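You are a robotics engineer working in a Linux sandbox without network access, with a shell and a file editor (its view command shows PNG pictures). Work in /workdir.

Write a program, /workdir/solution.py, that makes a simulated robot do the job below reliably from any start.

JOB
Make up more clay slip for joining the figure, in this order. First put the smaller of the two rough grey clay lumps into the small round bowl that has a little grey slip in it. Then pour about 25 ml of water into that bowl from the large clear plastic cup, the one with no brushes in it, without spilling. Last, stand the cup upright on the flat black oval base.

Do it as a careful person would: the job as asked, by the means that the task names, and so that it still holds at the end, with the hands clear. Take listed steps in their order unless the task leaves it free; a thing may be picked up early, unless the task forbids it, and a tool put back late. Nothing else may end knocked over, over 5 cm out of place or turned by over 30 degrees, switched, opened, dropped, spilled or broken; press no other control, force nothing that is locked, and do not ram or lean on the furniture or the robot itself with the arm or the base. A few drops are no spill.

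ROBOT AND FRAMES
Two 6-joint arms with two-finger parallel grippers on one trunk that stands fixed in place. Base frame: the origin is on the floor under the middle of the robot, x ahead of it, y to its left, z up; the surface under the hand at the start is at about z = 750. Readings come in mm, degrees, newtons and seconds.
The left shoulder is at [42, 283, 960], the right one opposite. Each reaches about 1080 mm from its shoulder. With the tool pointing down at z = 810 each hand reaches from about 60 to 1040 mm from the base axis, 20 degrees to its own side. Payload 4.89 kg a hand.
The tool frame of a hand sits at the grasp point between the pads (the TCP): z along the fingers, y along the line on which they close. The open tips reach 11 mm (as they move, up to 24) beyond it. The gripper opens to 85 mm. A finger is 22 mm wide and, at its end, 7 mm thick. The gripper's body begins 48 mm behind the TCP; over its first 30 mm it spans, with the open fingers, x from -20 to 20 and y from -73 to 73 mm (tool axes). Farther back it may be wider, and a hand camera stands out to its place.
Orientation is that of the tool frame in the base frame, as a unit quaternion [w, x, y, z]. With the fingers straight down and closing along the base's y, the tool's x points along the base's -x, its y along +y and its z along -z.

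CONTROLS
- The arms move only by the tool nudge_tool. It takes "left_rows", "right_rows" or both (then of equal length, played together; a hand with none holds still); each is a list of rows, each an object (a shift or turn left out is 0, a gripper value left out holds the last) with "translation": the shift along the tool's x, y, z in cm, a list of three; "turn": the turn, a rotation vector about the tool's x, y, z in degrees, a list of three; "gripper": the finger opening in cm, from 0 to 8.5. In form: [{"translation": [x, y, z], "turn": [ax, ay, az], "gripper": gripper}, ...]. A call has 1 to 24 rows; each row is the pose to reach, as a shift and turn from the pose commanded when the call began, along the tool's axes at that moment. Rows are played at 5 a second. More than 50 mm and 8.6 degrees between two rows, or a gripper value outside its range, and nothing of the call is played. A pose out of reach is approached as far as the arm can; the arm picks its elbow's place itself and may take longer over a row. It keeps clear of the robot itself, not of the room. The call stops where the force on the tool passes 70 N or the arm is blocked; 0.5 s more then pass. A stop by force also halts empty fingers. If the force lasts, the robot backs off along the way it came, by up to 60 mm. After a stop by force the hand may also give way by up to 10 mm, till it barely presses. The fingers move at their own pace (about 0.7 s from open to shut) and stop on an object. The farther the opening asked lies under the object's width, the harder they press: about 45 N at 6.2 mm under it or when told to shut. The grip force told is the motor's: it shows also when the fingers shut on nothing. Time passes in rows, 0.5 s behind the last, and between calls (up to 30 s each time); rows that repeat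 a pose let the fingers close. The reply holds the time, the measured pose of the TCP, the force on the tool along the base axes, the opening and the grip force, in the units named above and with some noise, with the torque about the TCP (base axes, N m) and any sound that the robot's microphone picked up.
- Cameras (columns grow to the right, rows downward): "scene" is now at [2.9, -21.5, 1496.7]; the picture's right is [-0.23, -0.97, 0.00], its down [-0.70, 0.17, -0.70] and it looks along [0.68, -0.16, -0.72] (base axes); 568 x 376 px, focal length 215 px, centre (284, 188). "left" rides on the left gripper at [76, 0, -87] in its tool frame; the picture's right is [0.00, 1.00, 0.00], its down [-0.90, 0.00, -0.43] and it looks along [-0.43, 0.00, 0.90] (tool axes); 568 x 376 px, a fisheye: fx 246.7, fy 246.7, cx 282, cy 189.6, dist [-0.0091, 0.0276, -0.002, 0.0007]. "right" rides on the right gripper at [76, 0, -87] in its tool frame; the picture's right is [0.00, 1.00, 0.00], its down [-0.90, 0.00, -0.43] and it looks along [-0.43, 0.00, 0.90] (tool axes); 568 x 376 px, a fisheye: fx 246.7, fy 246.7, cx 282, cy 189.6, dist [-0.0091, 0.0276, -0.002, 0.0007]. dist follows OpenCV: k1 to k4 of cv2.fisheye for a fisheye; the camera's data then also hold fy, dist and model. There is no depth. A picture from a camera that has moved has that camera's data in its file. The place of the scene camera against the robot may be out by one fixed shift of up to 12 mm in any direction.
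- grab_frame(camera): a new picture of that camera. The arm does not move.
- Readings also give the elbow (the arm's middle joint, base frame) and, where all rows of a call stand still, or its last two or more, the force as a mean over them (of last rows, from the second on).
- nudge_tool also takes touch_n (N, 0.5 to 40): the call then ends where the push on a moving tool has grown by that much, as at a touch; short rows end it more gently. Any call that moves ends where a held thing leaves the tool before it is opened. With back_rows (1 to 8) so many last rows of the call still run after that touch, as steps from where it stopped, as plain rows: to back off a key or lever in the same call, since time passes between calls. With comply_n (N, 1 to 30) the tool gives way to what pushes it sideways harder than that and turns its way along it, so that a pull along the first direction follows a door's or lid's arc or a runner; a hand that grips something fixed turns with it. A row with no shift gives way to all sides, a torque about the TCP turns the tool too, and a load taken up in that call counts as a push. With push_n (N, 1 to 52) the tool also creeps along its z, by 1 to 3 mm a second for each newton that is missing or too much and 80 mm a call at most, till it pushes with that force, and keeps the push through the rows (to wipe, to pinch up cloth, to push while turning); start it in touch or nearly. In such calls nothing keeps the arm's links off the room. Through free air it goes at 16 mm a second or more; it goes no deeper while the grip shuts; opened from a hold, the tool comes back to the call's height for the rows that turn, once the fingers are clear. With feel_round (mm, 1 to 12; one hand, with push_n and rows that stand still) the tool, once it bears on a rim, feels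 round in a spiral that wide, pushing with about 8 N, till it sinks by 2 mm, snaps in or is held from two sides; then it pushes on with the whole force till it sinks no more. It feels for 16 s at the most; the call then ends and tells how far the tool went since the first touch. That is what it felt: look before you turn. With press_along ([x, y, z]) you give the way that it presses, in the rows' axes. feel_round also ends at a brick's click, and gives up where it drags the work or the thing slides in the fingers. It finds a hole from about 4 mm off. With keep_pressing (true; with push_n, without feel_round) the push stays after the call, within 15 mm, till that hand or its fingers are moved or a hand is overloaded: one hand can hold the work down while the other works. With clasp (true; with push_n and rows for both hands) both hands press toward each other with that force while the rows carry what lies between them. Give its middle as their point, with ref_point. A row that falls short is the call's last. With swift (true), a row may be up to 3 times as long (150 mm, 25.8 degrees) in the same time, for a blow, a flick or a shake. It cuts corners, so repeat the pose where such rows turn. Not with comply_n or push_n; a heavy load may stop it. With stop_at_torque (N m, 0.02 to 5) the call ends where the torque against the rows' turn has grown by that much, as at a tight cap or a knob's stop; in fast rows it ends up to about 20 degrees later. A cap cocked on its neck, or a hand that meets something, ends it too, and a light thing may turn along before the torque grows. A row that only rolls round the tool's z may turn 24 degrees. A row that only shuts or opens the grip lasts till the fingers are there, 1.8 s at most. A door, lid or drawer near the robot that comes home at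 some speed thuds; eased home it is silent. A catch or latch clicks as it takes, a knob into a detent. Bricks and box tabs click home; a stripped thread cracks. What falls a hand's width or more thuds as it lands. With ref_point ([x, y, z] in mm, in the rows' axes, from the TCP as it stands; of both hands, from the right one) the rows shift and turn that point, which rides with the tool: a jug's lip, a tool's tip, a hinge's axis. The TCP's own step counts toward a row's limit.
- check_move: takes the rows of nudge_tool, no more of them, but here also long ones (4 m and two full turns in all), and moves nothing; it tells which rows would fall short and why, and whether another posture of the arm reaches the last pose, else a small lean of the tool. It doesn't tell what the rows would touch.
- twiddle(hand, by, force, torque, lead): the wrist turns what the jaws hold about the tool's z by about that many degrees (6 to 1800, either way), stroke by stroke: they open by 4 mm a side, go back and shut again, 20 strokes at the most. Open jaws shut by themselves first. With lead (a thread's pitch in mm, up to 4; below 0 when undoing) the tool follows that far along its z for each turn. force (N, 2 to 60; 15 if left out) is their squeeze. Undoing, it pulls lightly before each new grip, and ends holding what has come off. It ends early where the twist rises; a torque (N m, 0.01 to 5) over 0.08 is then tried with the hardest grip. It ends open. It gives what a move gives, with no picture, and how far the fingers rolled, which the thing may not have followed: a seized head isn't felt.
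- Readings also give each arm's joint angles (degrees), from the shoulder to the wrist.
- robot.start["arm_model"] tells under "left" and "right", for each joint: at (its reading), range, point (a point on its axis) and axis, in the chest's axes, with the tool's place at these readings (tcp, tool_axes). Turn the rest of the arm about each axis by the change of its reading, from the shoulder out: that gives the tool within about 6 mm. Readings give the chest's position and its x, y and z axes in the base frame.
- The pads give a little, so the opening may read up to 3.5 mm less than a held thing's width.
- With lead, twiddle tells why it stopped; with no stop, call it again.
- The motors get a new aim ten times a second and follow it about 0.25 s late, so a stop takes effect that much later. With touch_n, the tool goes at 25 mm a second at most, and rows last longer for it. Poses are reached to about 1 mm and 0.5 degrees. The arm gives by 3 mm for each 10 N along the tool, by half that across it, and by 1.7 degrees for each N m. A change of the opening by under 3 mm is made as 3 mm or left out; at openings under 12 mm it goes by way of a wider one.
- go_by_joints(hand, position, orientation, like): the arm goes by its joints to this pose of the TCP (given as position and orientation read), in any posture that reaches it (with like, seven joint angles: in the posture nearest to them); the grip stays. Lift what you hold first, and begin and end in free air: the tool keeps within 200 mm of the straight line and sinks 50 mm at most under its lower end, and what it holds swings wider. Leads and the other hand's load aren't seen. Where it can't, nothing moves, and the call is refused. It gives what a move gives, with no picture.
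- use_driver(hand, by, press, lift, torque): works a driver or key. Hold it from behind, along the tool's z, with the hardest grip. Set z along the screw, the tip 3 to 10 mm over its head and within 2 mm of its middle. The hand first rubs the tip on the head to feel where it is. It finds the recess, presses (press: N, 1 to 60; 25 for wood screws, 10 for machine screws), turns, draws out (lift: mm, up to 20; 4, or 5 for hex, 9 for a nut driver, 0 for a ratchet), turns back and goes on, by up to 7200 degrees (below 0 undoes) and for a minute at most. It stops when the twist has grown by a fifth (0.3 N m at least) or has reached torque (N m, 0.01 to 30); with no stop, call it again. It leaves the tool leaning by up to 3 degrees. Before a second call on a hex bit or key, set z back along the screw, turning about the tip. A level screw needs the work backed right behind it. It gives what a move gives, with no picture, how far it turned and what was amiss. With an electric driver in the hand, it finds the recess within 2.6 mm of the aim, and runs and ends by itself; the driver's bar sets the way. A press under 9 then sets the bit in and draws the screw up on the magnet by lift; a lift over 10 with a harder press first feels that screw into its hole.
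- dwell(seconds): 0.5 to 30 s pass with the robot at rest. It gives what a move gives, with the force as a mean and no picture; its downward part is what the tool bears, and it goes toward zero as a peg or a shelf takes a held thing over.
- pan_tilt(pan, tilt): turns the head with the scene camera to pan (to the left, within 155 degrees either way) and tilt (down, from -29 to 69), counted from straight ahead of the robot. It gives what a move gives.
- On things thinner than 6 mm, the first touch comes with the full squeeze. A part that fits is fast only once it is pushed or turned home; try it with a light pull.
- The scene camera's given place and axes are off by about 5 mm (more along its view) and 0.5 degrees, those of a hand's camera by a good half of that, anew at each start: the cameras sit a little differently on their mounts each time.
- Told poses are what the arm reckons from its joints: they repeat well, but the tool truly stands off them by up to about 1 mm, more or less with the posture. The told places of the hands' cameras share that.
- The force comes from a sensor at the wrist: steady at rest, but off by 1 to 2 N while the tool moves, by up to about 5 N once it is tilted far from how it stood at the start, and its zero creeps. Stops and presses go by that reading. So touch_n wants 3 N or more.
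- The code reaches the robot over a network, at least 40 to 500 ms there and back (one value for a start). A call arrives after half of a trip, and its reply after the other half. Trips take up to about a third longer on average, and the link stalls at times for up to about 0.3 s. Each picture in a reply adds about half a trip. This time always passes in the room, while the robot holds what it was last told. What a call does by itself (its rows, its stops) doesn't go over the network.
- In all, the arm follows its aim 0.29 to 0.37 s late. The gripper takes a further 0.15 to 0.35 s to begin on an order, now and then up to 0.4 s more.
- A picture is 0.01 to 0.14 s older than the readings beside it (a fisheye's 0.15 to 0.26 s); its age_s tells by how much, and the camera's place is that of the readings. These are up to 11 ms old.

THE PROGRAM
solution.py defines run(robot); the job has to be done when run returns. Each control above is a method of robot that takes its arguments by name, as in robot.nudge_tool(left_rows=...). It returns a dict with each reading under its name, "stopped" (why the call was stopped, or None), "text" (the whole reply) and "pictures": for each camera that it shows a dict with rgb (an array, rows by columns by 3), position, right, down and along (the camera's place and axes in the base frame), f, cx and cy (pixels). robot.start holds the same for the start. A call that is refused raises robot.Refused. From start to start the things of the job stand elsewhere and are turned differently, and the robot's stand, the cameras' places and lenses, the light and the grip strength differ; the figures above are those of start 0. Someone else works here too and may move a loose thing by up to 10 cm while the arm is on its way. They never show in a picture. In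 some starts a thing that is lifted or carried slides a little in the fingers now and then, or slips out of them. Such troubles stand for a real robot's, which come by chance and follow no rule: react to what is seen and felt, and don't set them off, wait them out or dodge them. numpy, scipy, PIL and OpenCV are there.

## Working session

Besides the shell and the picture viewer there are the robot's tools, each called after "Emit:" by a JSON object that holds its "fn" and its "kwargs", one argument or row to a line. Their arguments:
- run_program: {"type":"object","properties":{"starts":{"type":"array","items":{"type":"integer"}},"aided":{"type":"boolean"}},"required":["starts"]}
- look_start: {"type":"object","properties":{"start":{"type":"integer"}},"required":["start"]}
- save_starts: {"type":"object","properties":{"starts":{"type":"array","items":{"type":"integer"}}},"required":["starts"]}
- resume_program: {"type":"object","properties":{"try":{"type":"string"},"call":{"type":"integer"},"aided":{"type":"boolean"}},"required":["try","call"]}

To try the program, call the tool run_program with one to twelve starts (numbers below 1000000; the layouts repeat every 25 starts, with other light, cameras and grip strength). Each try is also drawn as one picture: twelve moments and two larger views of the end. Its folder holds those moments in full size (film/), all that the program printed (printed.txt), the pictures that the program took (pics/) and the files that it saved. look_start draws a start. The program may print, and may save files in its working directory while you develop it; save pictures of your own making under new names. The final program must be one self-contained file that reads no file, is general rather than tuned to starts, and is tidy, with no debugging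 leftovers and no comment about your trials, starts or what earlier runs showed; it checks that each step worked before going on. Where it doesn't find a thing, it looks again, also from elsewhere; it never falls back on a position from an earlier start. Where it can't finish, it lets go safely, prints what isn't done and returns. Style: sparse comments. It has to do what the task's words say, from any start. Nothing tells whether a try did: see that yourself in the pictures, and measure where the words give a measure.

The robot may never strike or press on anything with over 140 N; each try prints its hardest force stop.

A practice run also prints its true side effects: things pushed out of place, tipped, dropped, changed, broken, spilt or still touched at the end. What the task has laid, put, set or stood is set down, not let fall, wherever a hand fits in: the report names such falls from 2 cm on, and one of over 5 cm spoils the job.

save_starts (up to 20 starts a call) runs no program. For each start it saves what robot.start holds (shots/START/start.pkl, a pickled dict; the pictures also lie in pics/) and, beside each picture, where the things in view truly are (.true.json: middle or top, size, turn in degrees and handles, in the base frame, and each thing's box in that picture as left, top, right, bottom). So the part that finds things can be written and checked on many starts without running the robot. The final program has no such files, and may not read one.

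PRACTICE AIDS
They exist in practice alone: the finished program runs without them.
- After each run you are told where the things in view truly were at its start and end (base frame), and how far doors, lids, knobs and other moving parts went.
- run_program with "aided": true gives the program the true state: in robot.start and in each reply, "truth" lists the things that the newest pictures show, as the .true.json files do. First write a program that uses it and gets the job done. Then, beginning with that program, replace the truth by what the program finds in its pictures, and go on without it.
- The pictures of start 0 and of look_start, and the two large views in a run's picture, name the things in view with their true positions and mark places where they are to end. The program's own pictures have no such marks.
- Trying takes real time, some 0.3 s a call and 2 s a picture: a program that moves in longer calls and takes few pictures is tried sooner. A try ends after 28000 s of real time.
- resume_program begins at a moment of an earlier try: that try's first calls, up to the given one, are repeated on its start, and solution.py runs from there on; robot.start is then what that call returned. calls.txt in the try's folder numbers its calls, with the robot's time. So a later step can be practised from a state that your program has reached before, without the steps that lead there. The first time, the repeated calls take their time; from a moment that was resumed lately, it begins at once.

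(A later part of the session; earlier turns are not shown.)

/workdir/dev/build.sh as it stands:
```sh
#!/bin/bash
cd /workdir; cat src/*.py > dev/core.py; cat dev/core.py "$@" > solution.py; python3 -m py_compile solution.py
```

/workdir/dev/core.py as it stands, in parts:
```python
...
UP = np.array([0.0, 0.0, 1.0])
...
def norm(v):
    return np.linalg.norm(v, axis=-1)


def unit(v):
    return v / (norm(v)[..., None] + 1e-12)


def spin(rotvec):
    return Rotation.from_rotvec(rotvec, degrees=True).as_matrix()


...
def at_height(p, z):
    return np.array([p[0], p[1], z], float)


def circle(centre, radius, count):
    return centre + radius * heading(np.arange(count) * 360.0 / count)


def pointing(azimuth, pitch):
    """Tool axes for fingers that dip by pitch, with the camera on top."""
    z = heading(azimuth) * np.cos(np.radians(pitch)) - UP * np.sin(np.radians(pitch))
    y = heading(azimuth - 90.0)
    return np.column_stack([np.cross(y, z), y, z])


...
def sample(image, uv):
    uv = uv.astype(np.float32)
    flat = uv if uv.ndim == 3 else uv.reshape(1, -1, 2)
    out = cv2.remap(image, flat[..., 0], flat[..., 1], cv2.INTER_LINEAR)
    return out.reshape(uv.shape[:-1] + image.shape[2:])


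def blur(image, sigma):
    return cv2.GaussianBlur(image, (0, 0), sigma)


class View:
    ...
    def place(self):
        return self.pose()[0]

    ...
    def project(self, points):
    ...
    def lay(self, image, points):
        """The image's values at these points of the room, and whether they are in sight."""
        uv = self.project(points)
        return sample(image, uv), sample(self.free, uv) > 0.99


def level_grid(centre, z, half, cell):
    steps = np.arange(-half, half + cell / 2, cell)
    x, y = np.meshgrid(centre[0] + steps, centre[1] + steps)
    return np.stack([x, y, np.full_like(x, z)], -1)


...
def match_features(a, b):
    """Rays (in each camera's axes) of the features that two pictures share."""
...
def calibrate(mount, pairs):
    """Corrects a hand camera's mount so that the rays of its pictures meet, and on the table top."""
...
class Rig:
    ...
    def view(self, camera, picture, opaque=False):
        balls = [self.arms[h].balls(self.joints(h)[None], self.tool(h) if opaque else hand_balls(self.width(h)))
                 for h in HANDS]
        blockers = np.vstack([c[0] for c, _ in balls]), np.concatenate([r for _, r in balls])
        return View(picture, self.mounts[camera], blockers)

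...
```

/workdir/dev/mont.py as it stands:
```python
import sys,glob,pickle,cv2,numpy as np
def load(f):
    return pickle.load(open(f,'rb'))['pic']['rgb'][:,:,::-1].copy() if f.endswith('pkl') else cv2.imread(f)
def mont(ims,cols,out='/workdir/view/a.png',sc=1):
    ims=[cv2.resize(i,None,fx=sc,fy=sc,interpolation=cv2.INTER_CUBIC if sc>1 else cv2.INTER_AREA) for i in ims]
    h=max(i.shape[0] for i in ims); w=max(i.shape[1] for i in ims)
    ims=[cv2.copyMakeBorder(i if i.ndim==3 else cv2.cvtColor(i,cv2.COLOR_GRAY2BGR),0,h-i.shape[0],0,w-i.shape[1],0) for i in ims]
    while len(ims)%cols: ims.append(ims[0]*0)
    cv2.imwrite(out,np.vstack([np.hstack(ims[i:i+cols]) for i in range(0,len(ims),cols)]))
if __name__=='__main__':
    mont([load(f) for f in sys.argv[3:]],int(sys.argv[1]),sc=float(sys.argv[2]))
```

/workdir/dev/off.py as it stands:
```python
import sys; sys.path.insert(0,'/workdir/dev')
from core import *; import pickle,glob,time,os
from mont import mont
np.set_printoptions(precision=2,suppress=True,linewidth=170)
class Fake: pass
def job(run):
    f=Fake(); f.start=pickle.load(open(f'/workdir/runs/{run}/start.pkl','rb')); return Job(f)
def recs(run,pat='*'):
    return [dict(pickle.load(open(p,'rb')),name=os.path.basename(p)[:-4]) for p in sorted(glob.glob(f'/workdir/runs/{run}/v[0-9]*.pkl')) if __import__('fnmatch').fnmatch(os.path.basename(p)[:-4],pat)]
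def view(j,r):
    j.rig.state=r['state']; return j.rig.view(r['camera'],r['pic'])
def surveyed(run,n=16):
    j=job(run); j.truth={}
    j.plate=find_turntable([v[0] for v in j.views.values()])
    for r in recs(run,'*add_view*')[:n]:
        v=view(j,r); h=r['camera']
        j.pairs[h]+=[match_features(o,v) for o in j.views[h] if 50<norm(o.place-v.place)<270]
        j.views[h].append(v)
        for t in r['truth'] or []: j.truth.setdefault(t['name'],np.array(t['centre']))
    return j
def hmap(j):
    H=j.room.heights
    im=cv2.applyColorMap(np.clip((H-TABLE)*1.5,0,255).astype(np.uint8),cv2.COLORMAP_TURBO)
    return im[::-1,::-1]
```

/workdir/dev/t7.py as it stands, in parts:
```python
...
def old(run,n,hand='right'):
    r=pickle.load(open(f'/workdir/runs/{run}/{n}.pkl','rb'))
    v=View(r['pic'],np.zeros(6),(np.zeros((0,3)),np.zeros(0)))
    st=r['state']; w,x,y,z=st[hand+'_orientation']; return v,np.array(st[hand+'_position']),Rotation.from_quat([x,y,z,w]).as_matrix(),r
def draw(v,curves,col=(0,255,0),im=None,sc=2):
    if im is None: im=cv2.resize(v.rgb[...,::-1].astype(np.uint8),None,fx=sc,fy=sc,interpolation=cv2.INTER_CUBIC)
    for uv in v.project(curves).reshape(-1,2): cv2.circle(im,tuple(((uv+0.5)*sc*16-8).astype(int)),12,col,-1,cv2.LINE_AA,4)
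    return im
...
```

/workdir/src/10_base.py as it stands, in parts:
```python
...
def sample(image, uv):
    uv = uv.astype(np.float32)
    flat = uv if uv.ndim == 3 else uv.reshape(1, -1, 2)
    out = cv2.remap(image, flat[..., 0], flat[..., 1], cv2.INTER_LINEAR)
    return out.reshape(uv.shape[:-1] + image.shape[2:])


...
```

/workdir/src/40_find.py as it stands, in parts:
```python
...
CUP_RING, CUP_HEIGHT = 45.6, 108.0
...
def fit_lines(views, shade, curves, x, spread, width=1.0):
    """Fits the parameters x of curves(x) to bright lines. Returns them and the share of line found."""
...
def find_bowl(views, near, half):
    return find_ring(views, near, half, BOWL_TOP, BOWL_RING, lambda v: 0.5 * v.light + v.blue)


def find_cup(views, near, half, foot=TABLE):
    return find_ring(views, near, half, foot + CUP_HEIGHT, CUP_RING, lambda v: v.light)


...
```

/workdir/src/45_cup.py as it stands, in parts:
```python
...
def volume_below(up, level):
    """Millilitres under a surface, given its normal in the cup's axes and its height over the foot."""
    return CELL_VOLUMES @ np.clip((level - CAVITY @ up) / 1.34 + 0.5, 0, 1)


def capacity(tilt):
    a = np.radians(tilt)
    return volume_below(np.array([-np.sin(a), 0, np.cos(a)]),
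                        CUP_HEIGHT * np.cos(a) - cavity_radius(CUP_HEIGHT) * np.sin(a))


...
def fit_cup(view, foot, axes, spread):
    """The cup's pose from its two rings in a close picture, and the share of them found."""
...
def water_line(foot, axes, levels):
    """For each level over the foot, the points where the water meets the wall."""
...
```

View /workdir/view/a.png

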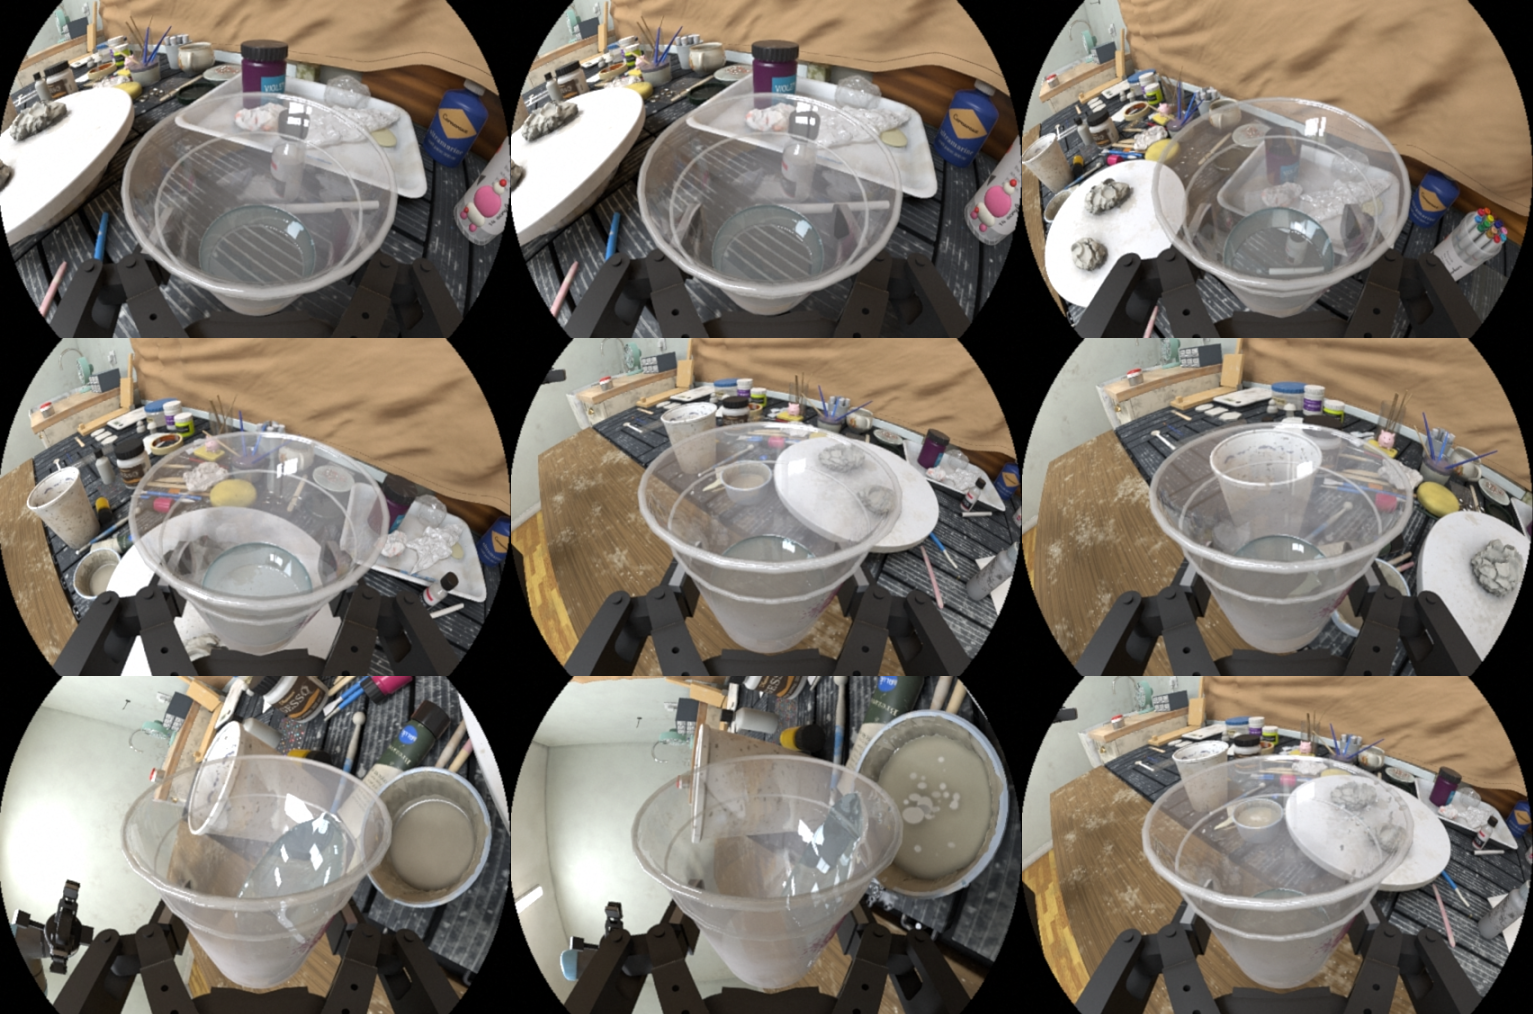

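```bash
cd /workdir && python3 - <<'E'
s=open('src/10_base.py').read()
s=s.replace("    flat = uv if uv.ndim == 3 else uv.reshape(1, -1, 2)\n","    flat = uv.reshape(-1, uv.shape[-2], 2)\n")
open('src/10_base.py','w').write(s)
E
cd dev && ./build.sh && python3 t7.py
```

```text
   oval -0.7
a3 [  3.2   0.4 -55.5] [-2.3 -0.6 57.3] 0.94 [ 779.5 -148.7  804.5] 2.2 [([780.0, -148.0, 804.0], 0)] 0.06
   oval 0.1
a4 [  4.7   0.5 -57.1] [-2.2 -0.5 57.3] 0.92 [ 780.2 -147.9  803.5] 2.1 [([780.0, -148.0, 804.0], 0)] 0.06
   oval 0.42
a5 [  1.9   0.6 -58.6] [ 0.2 -0.6 57.3] 0.92 [ 780.2 -148.4  951.6] 0.7 [([780.0, -148.0, 952.0], 2)] 0.09
   oval 0.28
w0 [  1.    0.2 -55.7] [ 2.2 -0.2 57.3] 0.93 [682.9  61.9 929. ] 2.4 [([683.0, 62.0, 930.0], 4)] 0.06
   oval 0.64
w1 [  0.5   0.  -49.4] [ 5.1 -0.1 57.1] 0.87 [424.6 103.  904.9] 5.3 [([425.0, 104.0, 905.0], 6)] 0.06
   oval 0.91
u0 [ -0.4  -0.1 -49.4] [ 5.5 -0.4 57. ] 0.94 [516.2 325.9 883.3] 5.6 [([517.0, 327.0, 883.0], 6)] 0.06
   oval 0.46
p60_1 [  4.   -6.1 -49.9] [ 3.2  3.4 57.1] 0.78 [534.6 316.6 856.5] 57.6 [([536.0, 316.0, 860.0], 59)] 0.06
   oval 1.26
p66_1 [  1.8  -5.3 -49.3] [ 4.7  2.7 57. ] 0.83 [536.3 314.8 849.2] 65.0 [([538.0, 315.0, 852.0], 65)] 0.06
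   oval 1.23
p70_1 [  3.3  -6.3 -49.4] [ 3.8  3.4 57.1] 0.81 [537.4 314.3 843.9] 67.5 [([539.0, 314.0, 847.0], 69)] 0.06
   oval 0.07
p76_1 [  7.8  -6.1 -50.5] [-3.1  3.2 57.1] 0.65 [537.4 312.1 835.9] 71.9 [([541.0, 313.0, 839.0], 75)] 0.06
   oval 0.23
u1 [  2.9  -1.8 -47.5] [ 3.6  1.4 57.2] 0.95 [517.  325.8 885.2] 3.9 [([517.0, 326.0, 885.0], 5)] 0.06
   oval -0.35
w2 [  1.4  -2.1 -46.9] [ 3.9  0.9 57.2] 0.8 [425.5 102.1 907.7] 4.0 [([426.0, 104.0, 907.0], 5)] 0.06
```

View /workdir/view/a.png

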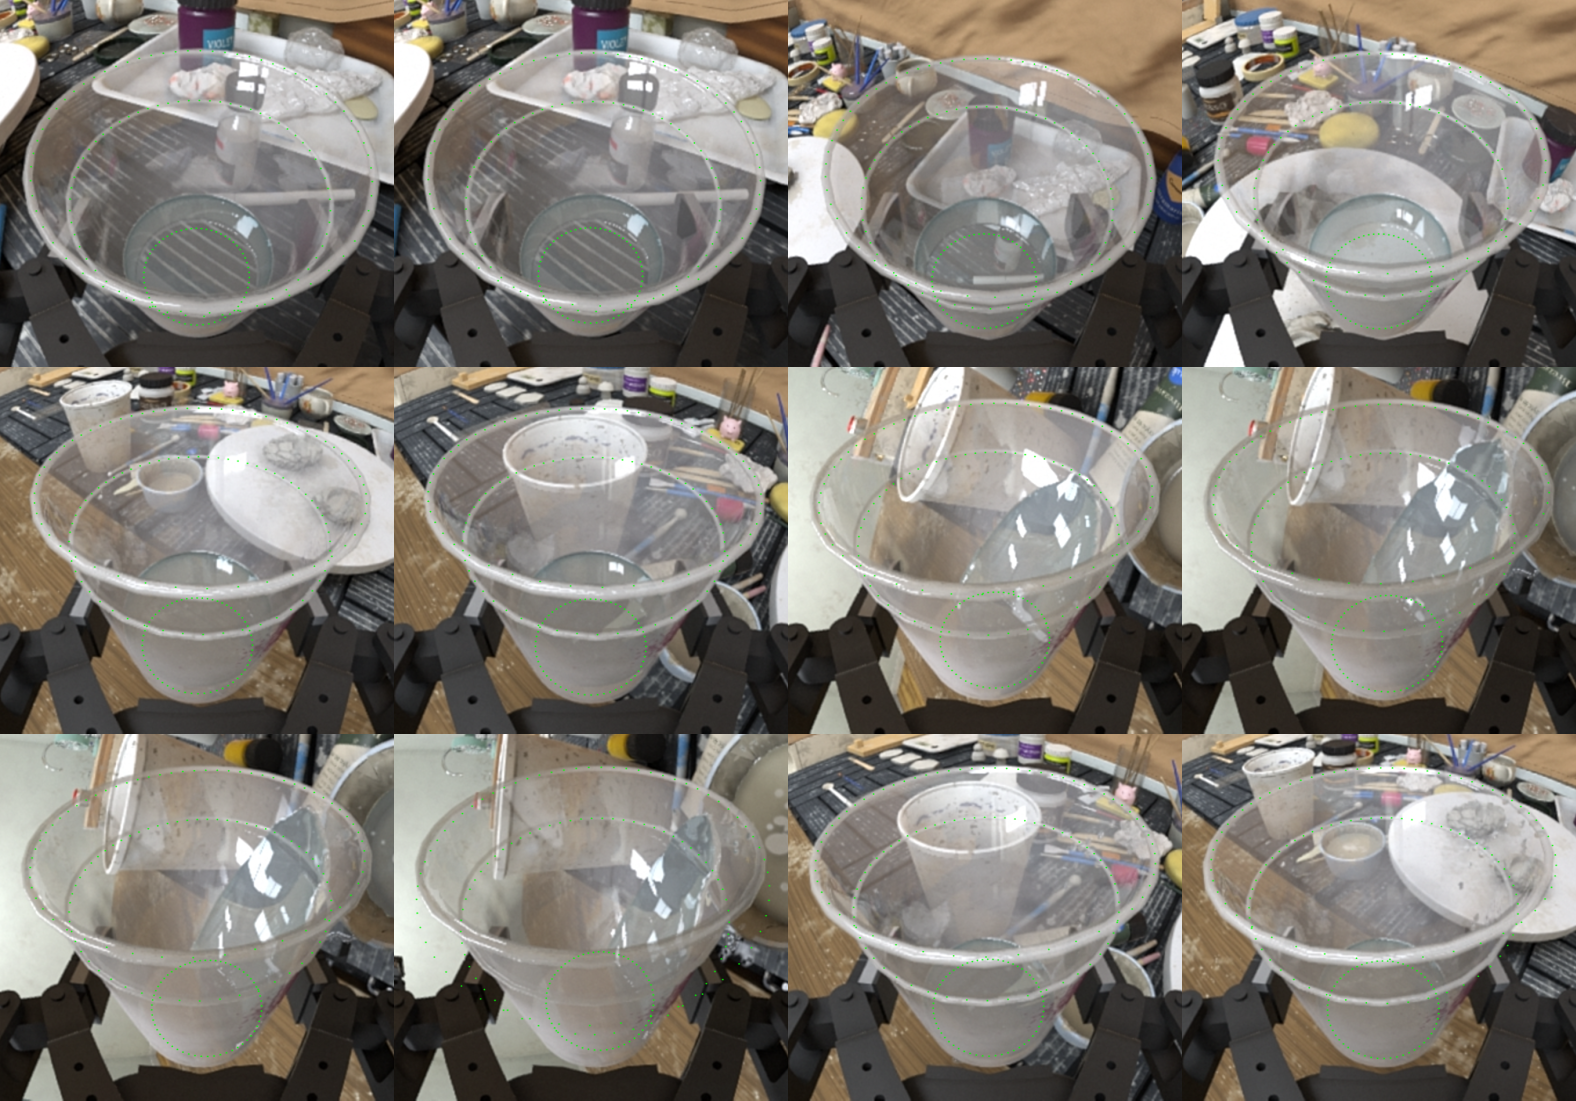

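```bash
cd /workdir && cat > dev/t8.py <<'E'
from t7 import *
ims=[]
def show(b): 
    m=np.median(b); return np.clip(110+(b-m)*900,0,255).astype(np.uint8)
for n in ['a3','a5','w0','w1']:
    v,p,R,r=old('005_start2',n)
    ims.append(cv2.resize(show(blur(v.blue,0.7)[190:370,190:390]),None,fx=1.9,fy=1.9,interpolation=cv2.INTER_CUBIC))
cups={2:[778.4,-145.6],11:[447.4,-1149.9],14:[582.5,-211.6],20:[829.6,-194.7]}
for k in (0,2):
  for s in cups:
    j=job(f'010_start{s}'); r=recs(f'010_start{s}','*look_round*')[-4+k]; v=view(j,r)
    grid=level_grid(cups[s],785,57,0.3)
    ims.append(show(v.lay(blur(v.blue,0.5),grid)[0])[20:-20])
mont(ims,4)
E
cd dev && python3 t8.py
```

```text
(no output)
```

View /workdir/view/a.png

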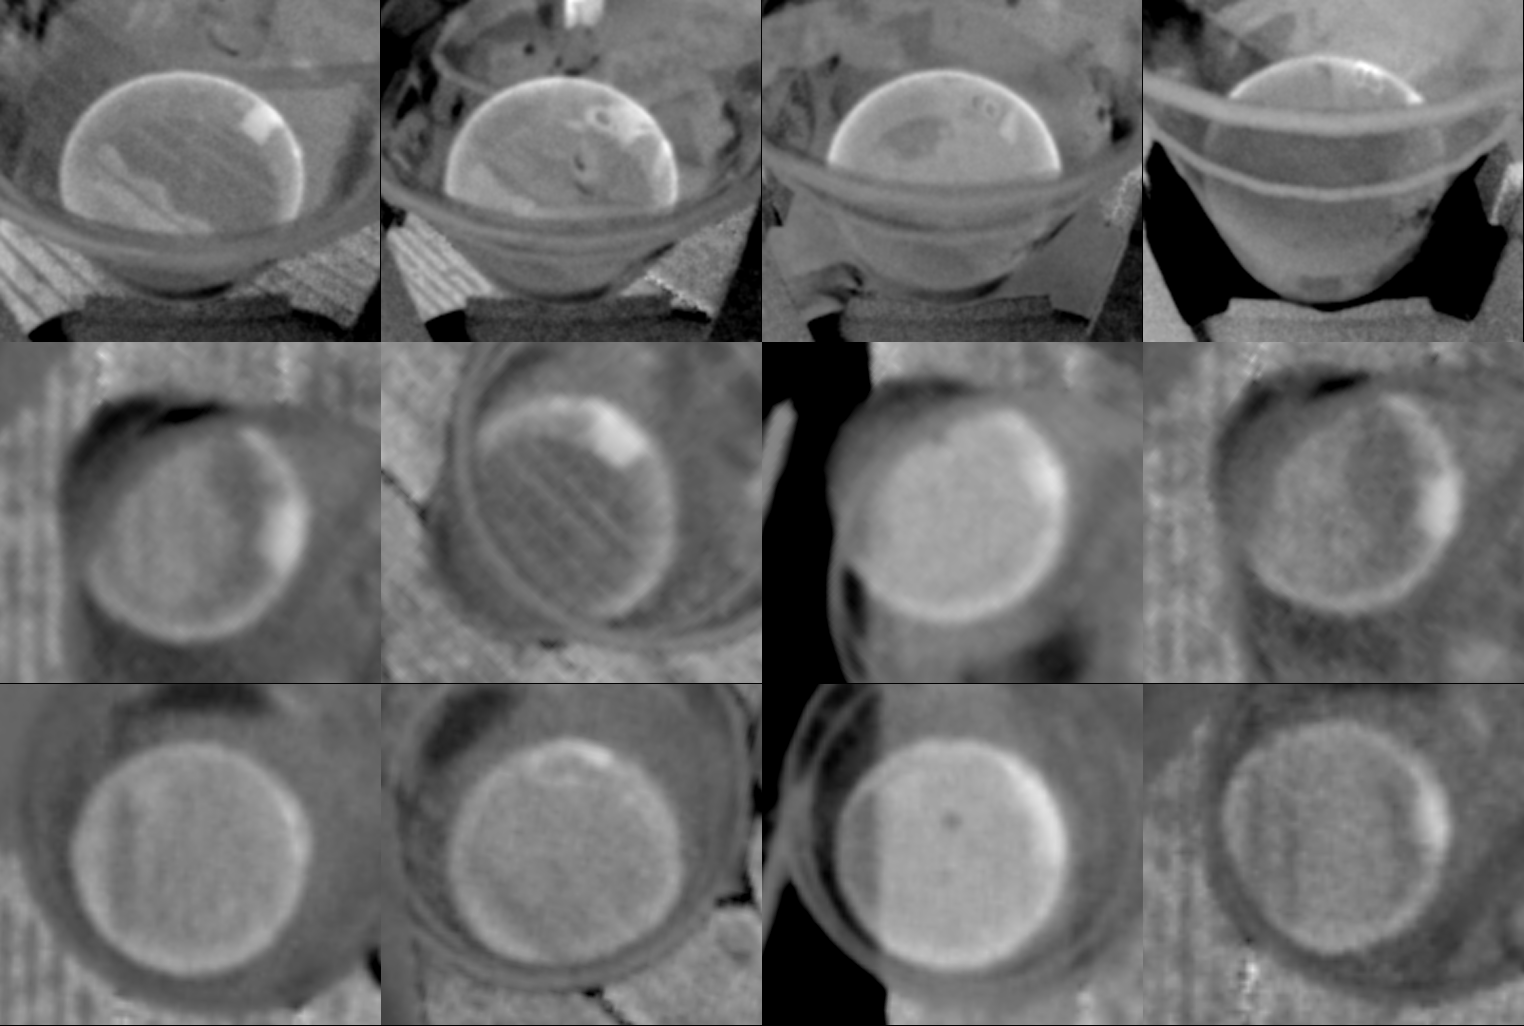

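```bash
cd /workdir && cat >> src/45_cup.py <<'E'
def read_water(view, foot, axes):
    """Millilitres in the cup by the water's bluish edge, seen through the mouth, and how clear it is."""
    levels = np.arange(-25, 95, 0.2)
    points, h = water_line(foot, axes, levels)
    eye, local = (view.place - foot) @ axes, (points - foot) @ axes
    mouth = local + (eye - local) * ((CUP_HEIGHT - h) / (eye[2] - h))[..., None]
    seen = (norm(mouth[..., :2]) < CUP_RING - 2.5) & (h > 3) & (h < CUP_HEIGHT - 6)
    uv = view.project(points)
    normal = unit(np.roll(uv, -1, 1) - np.roll(uv, 1, 1))[..., ::-1] * [1, -1]
    image = blur(view.blue, 0.8)
    line = sample(image, uv) - np.maximum(sample(image, uv + 3 * normal), sample(image, uv - 3 * normal))
    score = (np.tanh(line / 0.03).clip(-0.2) * seen).sum(1) / (seen.sum(1) + 12)
    best = ndimage.gaussian_filter1d(score, 1.5).argmax()
    print('    level',levels[best].round(1),seen[best].sum(),np.sort(score[np.abs(levels-levels[best])>4])[-1].round(2))
    return volume_below(axes[2], levels[best]), score[best]


E
cat > dev/t8.py <<'E'
from t7 import *
R0=pointing(0,18); f_t=R0.T@(-UP*55)+[0,0,2]; a_t=R0.T
for n in ['a3','a4','a5','w0','w1','u0','p60_1','p64_1','p66_1','p68_1','p70_1','p72_1','p74_1','p76_1','u1','w2']:
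    v,p,R,r=old('005_start2',n)
    foot,ax,sh=fit_cup(v,p+R@f_t,R@a_t,3.0)
    foot,ax,sh=fit_cup(v,foot,ax,1.0)
    f_t,a_t=R.T@(foot-p),R.T@ax
    tl=np.degrees(np.arccos(ax[2,2]))
    print(n,round(sh,2),tl.round(1),np.round(read_water(v,foot,ax),2),'cap',capacity(tl).round(1))
    if n=='a3': print('  upright',read_water(v,at_height(foot+108*ax[:,2],750),np.eye(3)))
for s in (2,11,14,20):
    j=job(f'010_start{s}'); sc=j.scout
    V=[view(j,r) for r in recs(f'010_start{s}','*snap*')]
    prs=[match_features(a,b) for a,b in itertools.combinations(V,2) if a.mount is b.mount and a.mount is V[-1].mount and 50<norm(a.place-b.place)<270]
    calibrate(V[-1].mount,prs)
    c=find_cup(V[-4:],V[-1].place,150)
    print(s,c,[np.round(read_water(v,at_height(c,750),np.eye(3)),2).tolist() for v in V[-4:]])
E
cd dev && sed -i 's/^    j.rig.state=r\[.state.\]; return/    j.rig.state=r["state"]; return/' off.py && ./build.sh && python3 t8.py | grep -v oval | tr '\n' ' ' | sed 's/    level/\n  L/g'
```

```text
  L 31.0 85 0.02 a3 0.95 2.3 [92.21  0.4 ] cap 446.6 
  L 33.6 79 0.02   upright (np.float64(101.35419201081886), np.float64(0.36035416152451066)) 
  L 30.0 81 0.02 a4 0.92 2.1 [88.69  0.53] cap 447.4 
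  L 30.0 73 0.1 a5 0.92 0.7 [88.62  0.53] cap 453.8 
  L 30.4 60 0.0 w0 0.93 2.3 [90.11  0.57] cap 446.5 
  L 30.8 35 0.06 w1 0.85 4.8 [91.85  0.52] cap 434.8 
  L 30.8 37 0.01 u0 0.95 4.6 [91.81  0.57] cap 436.0 
  L 8.2 43 0.02 p60_1 0.82 60.0 [75.38  0.09] cap 123.8 
  L 5.6 43 0.0 p64_1 0.8 63.7 [76.91  0.07] cap 94.5 
  L 48.0 15 0.0 p66_1 0.82 67.6 [393.21   0.02] cap 66.6 
  L -0.8 30 0.0 p68_1 0.8 68.0 [60.85  0.04] cap 64.1 
  L -19.4 0 0.01 p70_1 0.81 71.3 [4.19 0.  ] cap 43.2 
  L -8.4 27 0.0 p72_1 0.8 71.8 [38.24 -0.01] cap 40.3 
  L 46.4 11 0.08 p74_1 0.8 75.4 [424.84   0.08] cap 21.4 
  L 45.6 11 0.01 p76_1 0.8 77.2 [430.11   0.05] cap 13.4 
  L 13.8 16 0.01 u1 0.96 3.8 [35.95  0.47] cap 439.3 
  L 84.6 72 0.11 w2 0.89 4.8 [326.52   0.06] cap 435.1 
  L 31.6 69 0.18 
  L 30.0 69 0.15 
  L 29.4 120 0.05 
  L 24.0 120 0.18 2 [ 778.29 -145.52  860.05] [[94.23, 0.34], [88.62, 0.53], [86.53, 0.07], [68.2, 0.27]] 
  L 30.8 71 0.2 
  L 31.8 71 0.12 
  L 30.6 102 0.11 
  L 30.6 102 0.14 11 [  447.39 -1149.94   858.98] [[91.42, 0.43], [94.93, 0.37], [90.7, 0.13], [90.7, 0.25]] 
  L 27.8 71 0.12 
  L 29.0 70 0.12 
  L 26.6 120 0.07 
  L 26.4 120 0.18 14 [ 582.43 -211.55  857.86] [[81.01, 0.35], [85.14, 0.39], [76.92, 0.16], [76.25, 0.29]] 
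  L 27.8 70 0.13 
  L 28.0 69 0.2 
  L 26.8 96 0.1 
  L 26.0 106 0.09 20 [ 829.52 -194.74  858.09] [[81.01, 0.5], [81.69, 0.54], [77.61, 0.28], [74.9, 0.24]] 
```

```bash
cd /workdir; cat > dev/t9.py <<'E'
from t7 import *
R0=pointing(0,18); f_t=R0.T@(-UP*50)+[0,0,2]; a_t=R0.T@spin([0,4,0])
def show(b): 
    m=np.median(b[150:300,230:400]); return np.clip(110+(b-m)*700,0,255).astype(np.uint8)
ims=[];im2=[]
for n,vol in [('u0',0),('p60_1',90),('p64_1',90),('p68_1',75),('p72_1',55)]:
    v,p,R,r=old('005_start2',n)
    foot,ax,sh=fit_cup(v,p+R@f_t,R@a_t,3.0); foot,ax,sh=fit_cup(v,foot,ax,1.0)
    f_t,a_t=R.T@(foot-p),R.T@ax
    if not vol: continue
    L=np.arange(-20,40,.2); lv=np.interp(vol,[volume_below(ax[2],l) for l in L],L)
    pts,h=water_line(foot,ax,np.array([lv])); pts=pts[(h>2)&(h<108)]
    im=cv2.cvtColor(cv2.resize(show(blur(v.blue,0.6)),None,fx=2,fy=2,interpolation=cv2.INTER_CUBIC),cv2.COLOR_GRAY2BGR)
    ims.append(draw(v,pts,(0,0,255),im)[220:660,480:880]); im2.append(draw(v,pts[:1])[220:660,480:880])
mont(ims+im2,4,sc=0.95)
E
cd dev && python3 t9.py >/dev/null && echo ok
```

```text
ok
```

View /workdir/view/a.png

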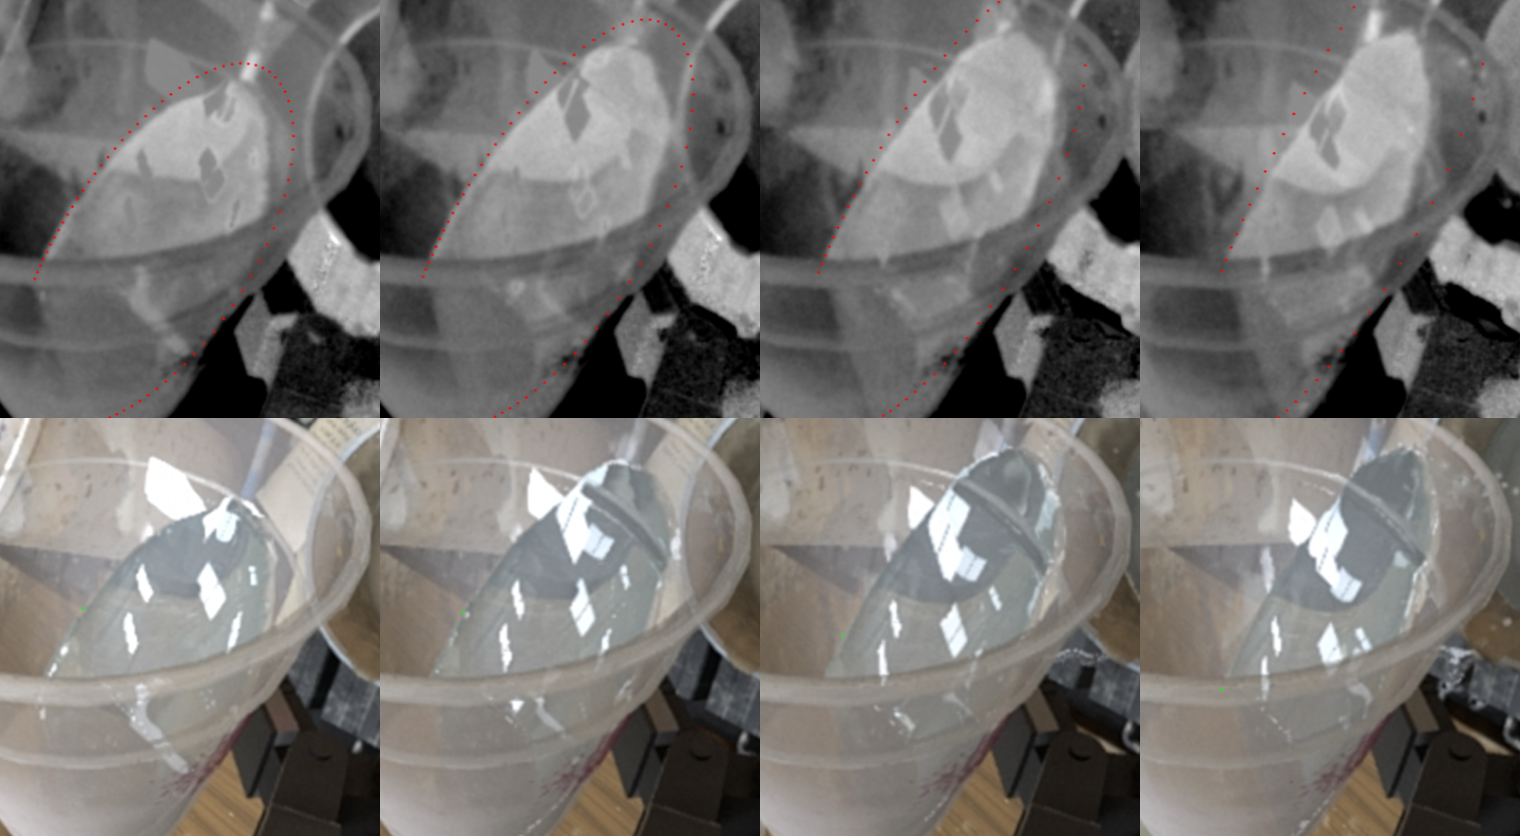

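```bash
cd /workdir && cat > dev/t10.py <<'E'
from t7 import *
for s in (2,11,14,20):
    j=job(f'010_start{s}'); sc=j.scout
    V=[view(j,r) for r in recs(f'010_start{s}','*snap*')]
    prs=[match_features(a,b) for a,b in itertools.combinations(V,2) if a.mount is b.mount and a.mount is V[-1].mount and 50<norm(a.place-b.place)<270]
    calibrate(V[-1].mount,prs)
    c=find_cup(V[-4:],V[-1].place,150)
    x,sh=fit_lines(V[-4:],lambda v:v.blue*3,lambda x:circle(x[:3],x[3],72),[*c[:2],780,33],[0.5,0.5,3,1])
    print(s,c,x,sh)
ims=[]
for a,b in (('p60_1','q60_1'),('p76_1','q76_1')):
    va=old('005_start2',a)[0]; vb=old('005_start2',b,'left')[0]
    for v in (va,vb):
        c=find_bowl([v],np.array([593,277,790.]),60); print(c,v.place)
        if c is None: c=np.array([593,277,790.])
        grid=level_grid(c,790,55,0.25); im=np.ascontiguousarray(v.lay(v.rgb,grid)[0][...,::-1].clip(0,255).astype(np.uint8))
        for z in range(754,790,5):
            r=33+(z-754)*4/36
            P=circle(at_height(c,z),r,40); P=v.place+(P-v.place)*((790-v.place[2])/(z-v.place[2]))
            for q in (P-grid[0,0])/0.25: cv2.circle(im,(int(q[0]),int(q[1])),1,(0,0,255) if z%10==4 else (255,0,0),-1)
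        ims.append(im)
mont(ims,4,sc=0.88)
E
cd dev && python3 t10.py
```

```text
2 [ 778.29 -145.52  860.05] [ 778.45 -145.64  786.12   32.27] 0.8576388888888888
11 [  447.39 -1149.94   858.98] [  447.67 -1150.52   785.78    32.56] 0.7534722222222222
14 [ 582.43 -211.55  857.86] [ 582.32 -211.66  784.21   32.72] 0.8229166666666666
20 [ 829.52 -194.74  858.09] [ 829.85 -194.67  783.24   31.94] 0.8020833333333334
[590.82 273.58 790.  ] [564.4 226.8 920.3]
None [ 330.4  560.4 1100.5]
None [582.  216.9 877.7]
[547.3  227.32 790.  ] [ 330.4  560.4 1100.5]
```

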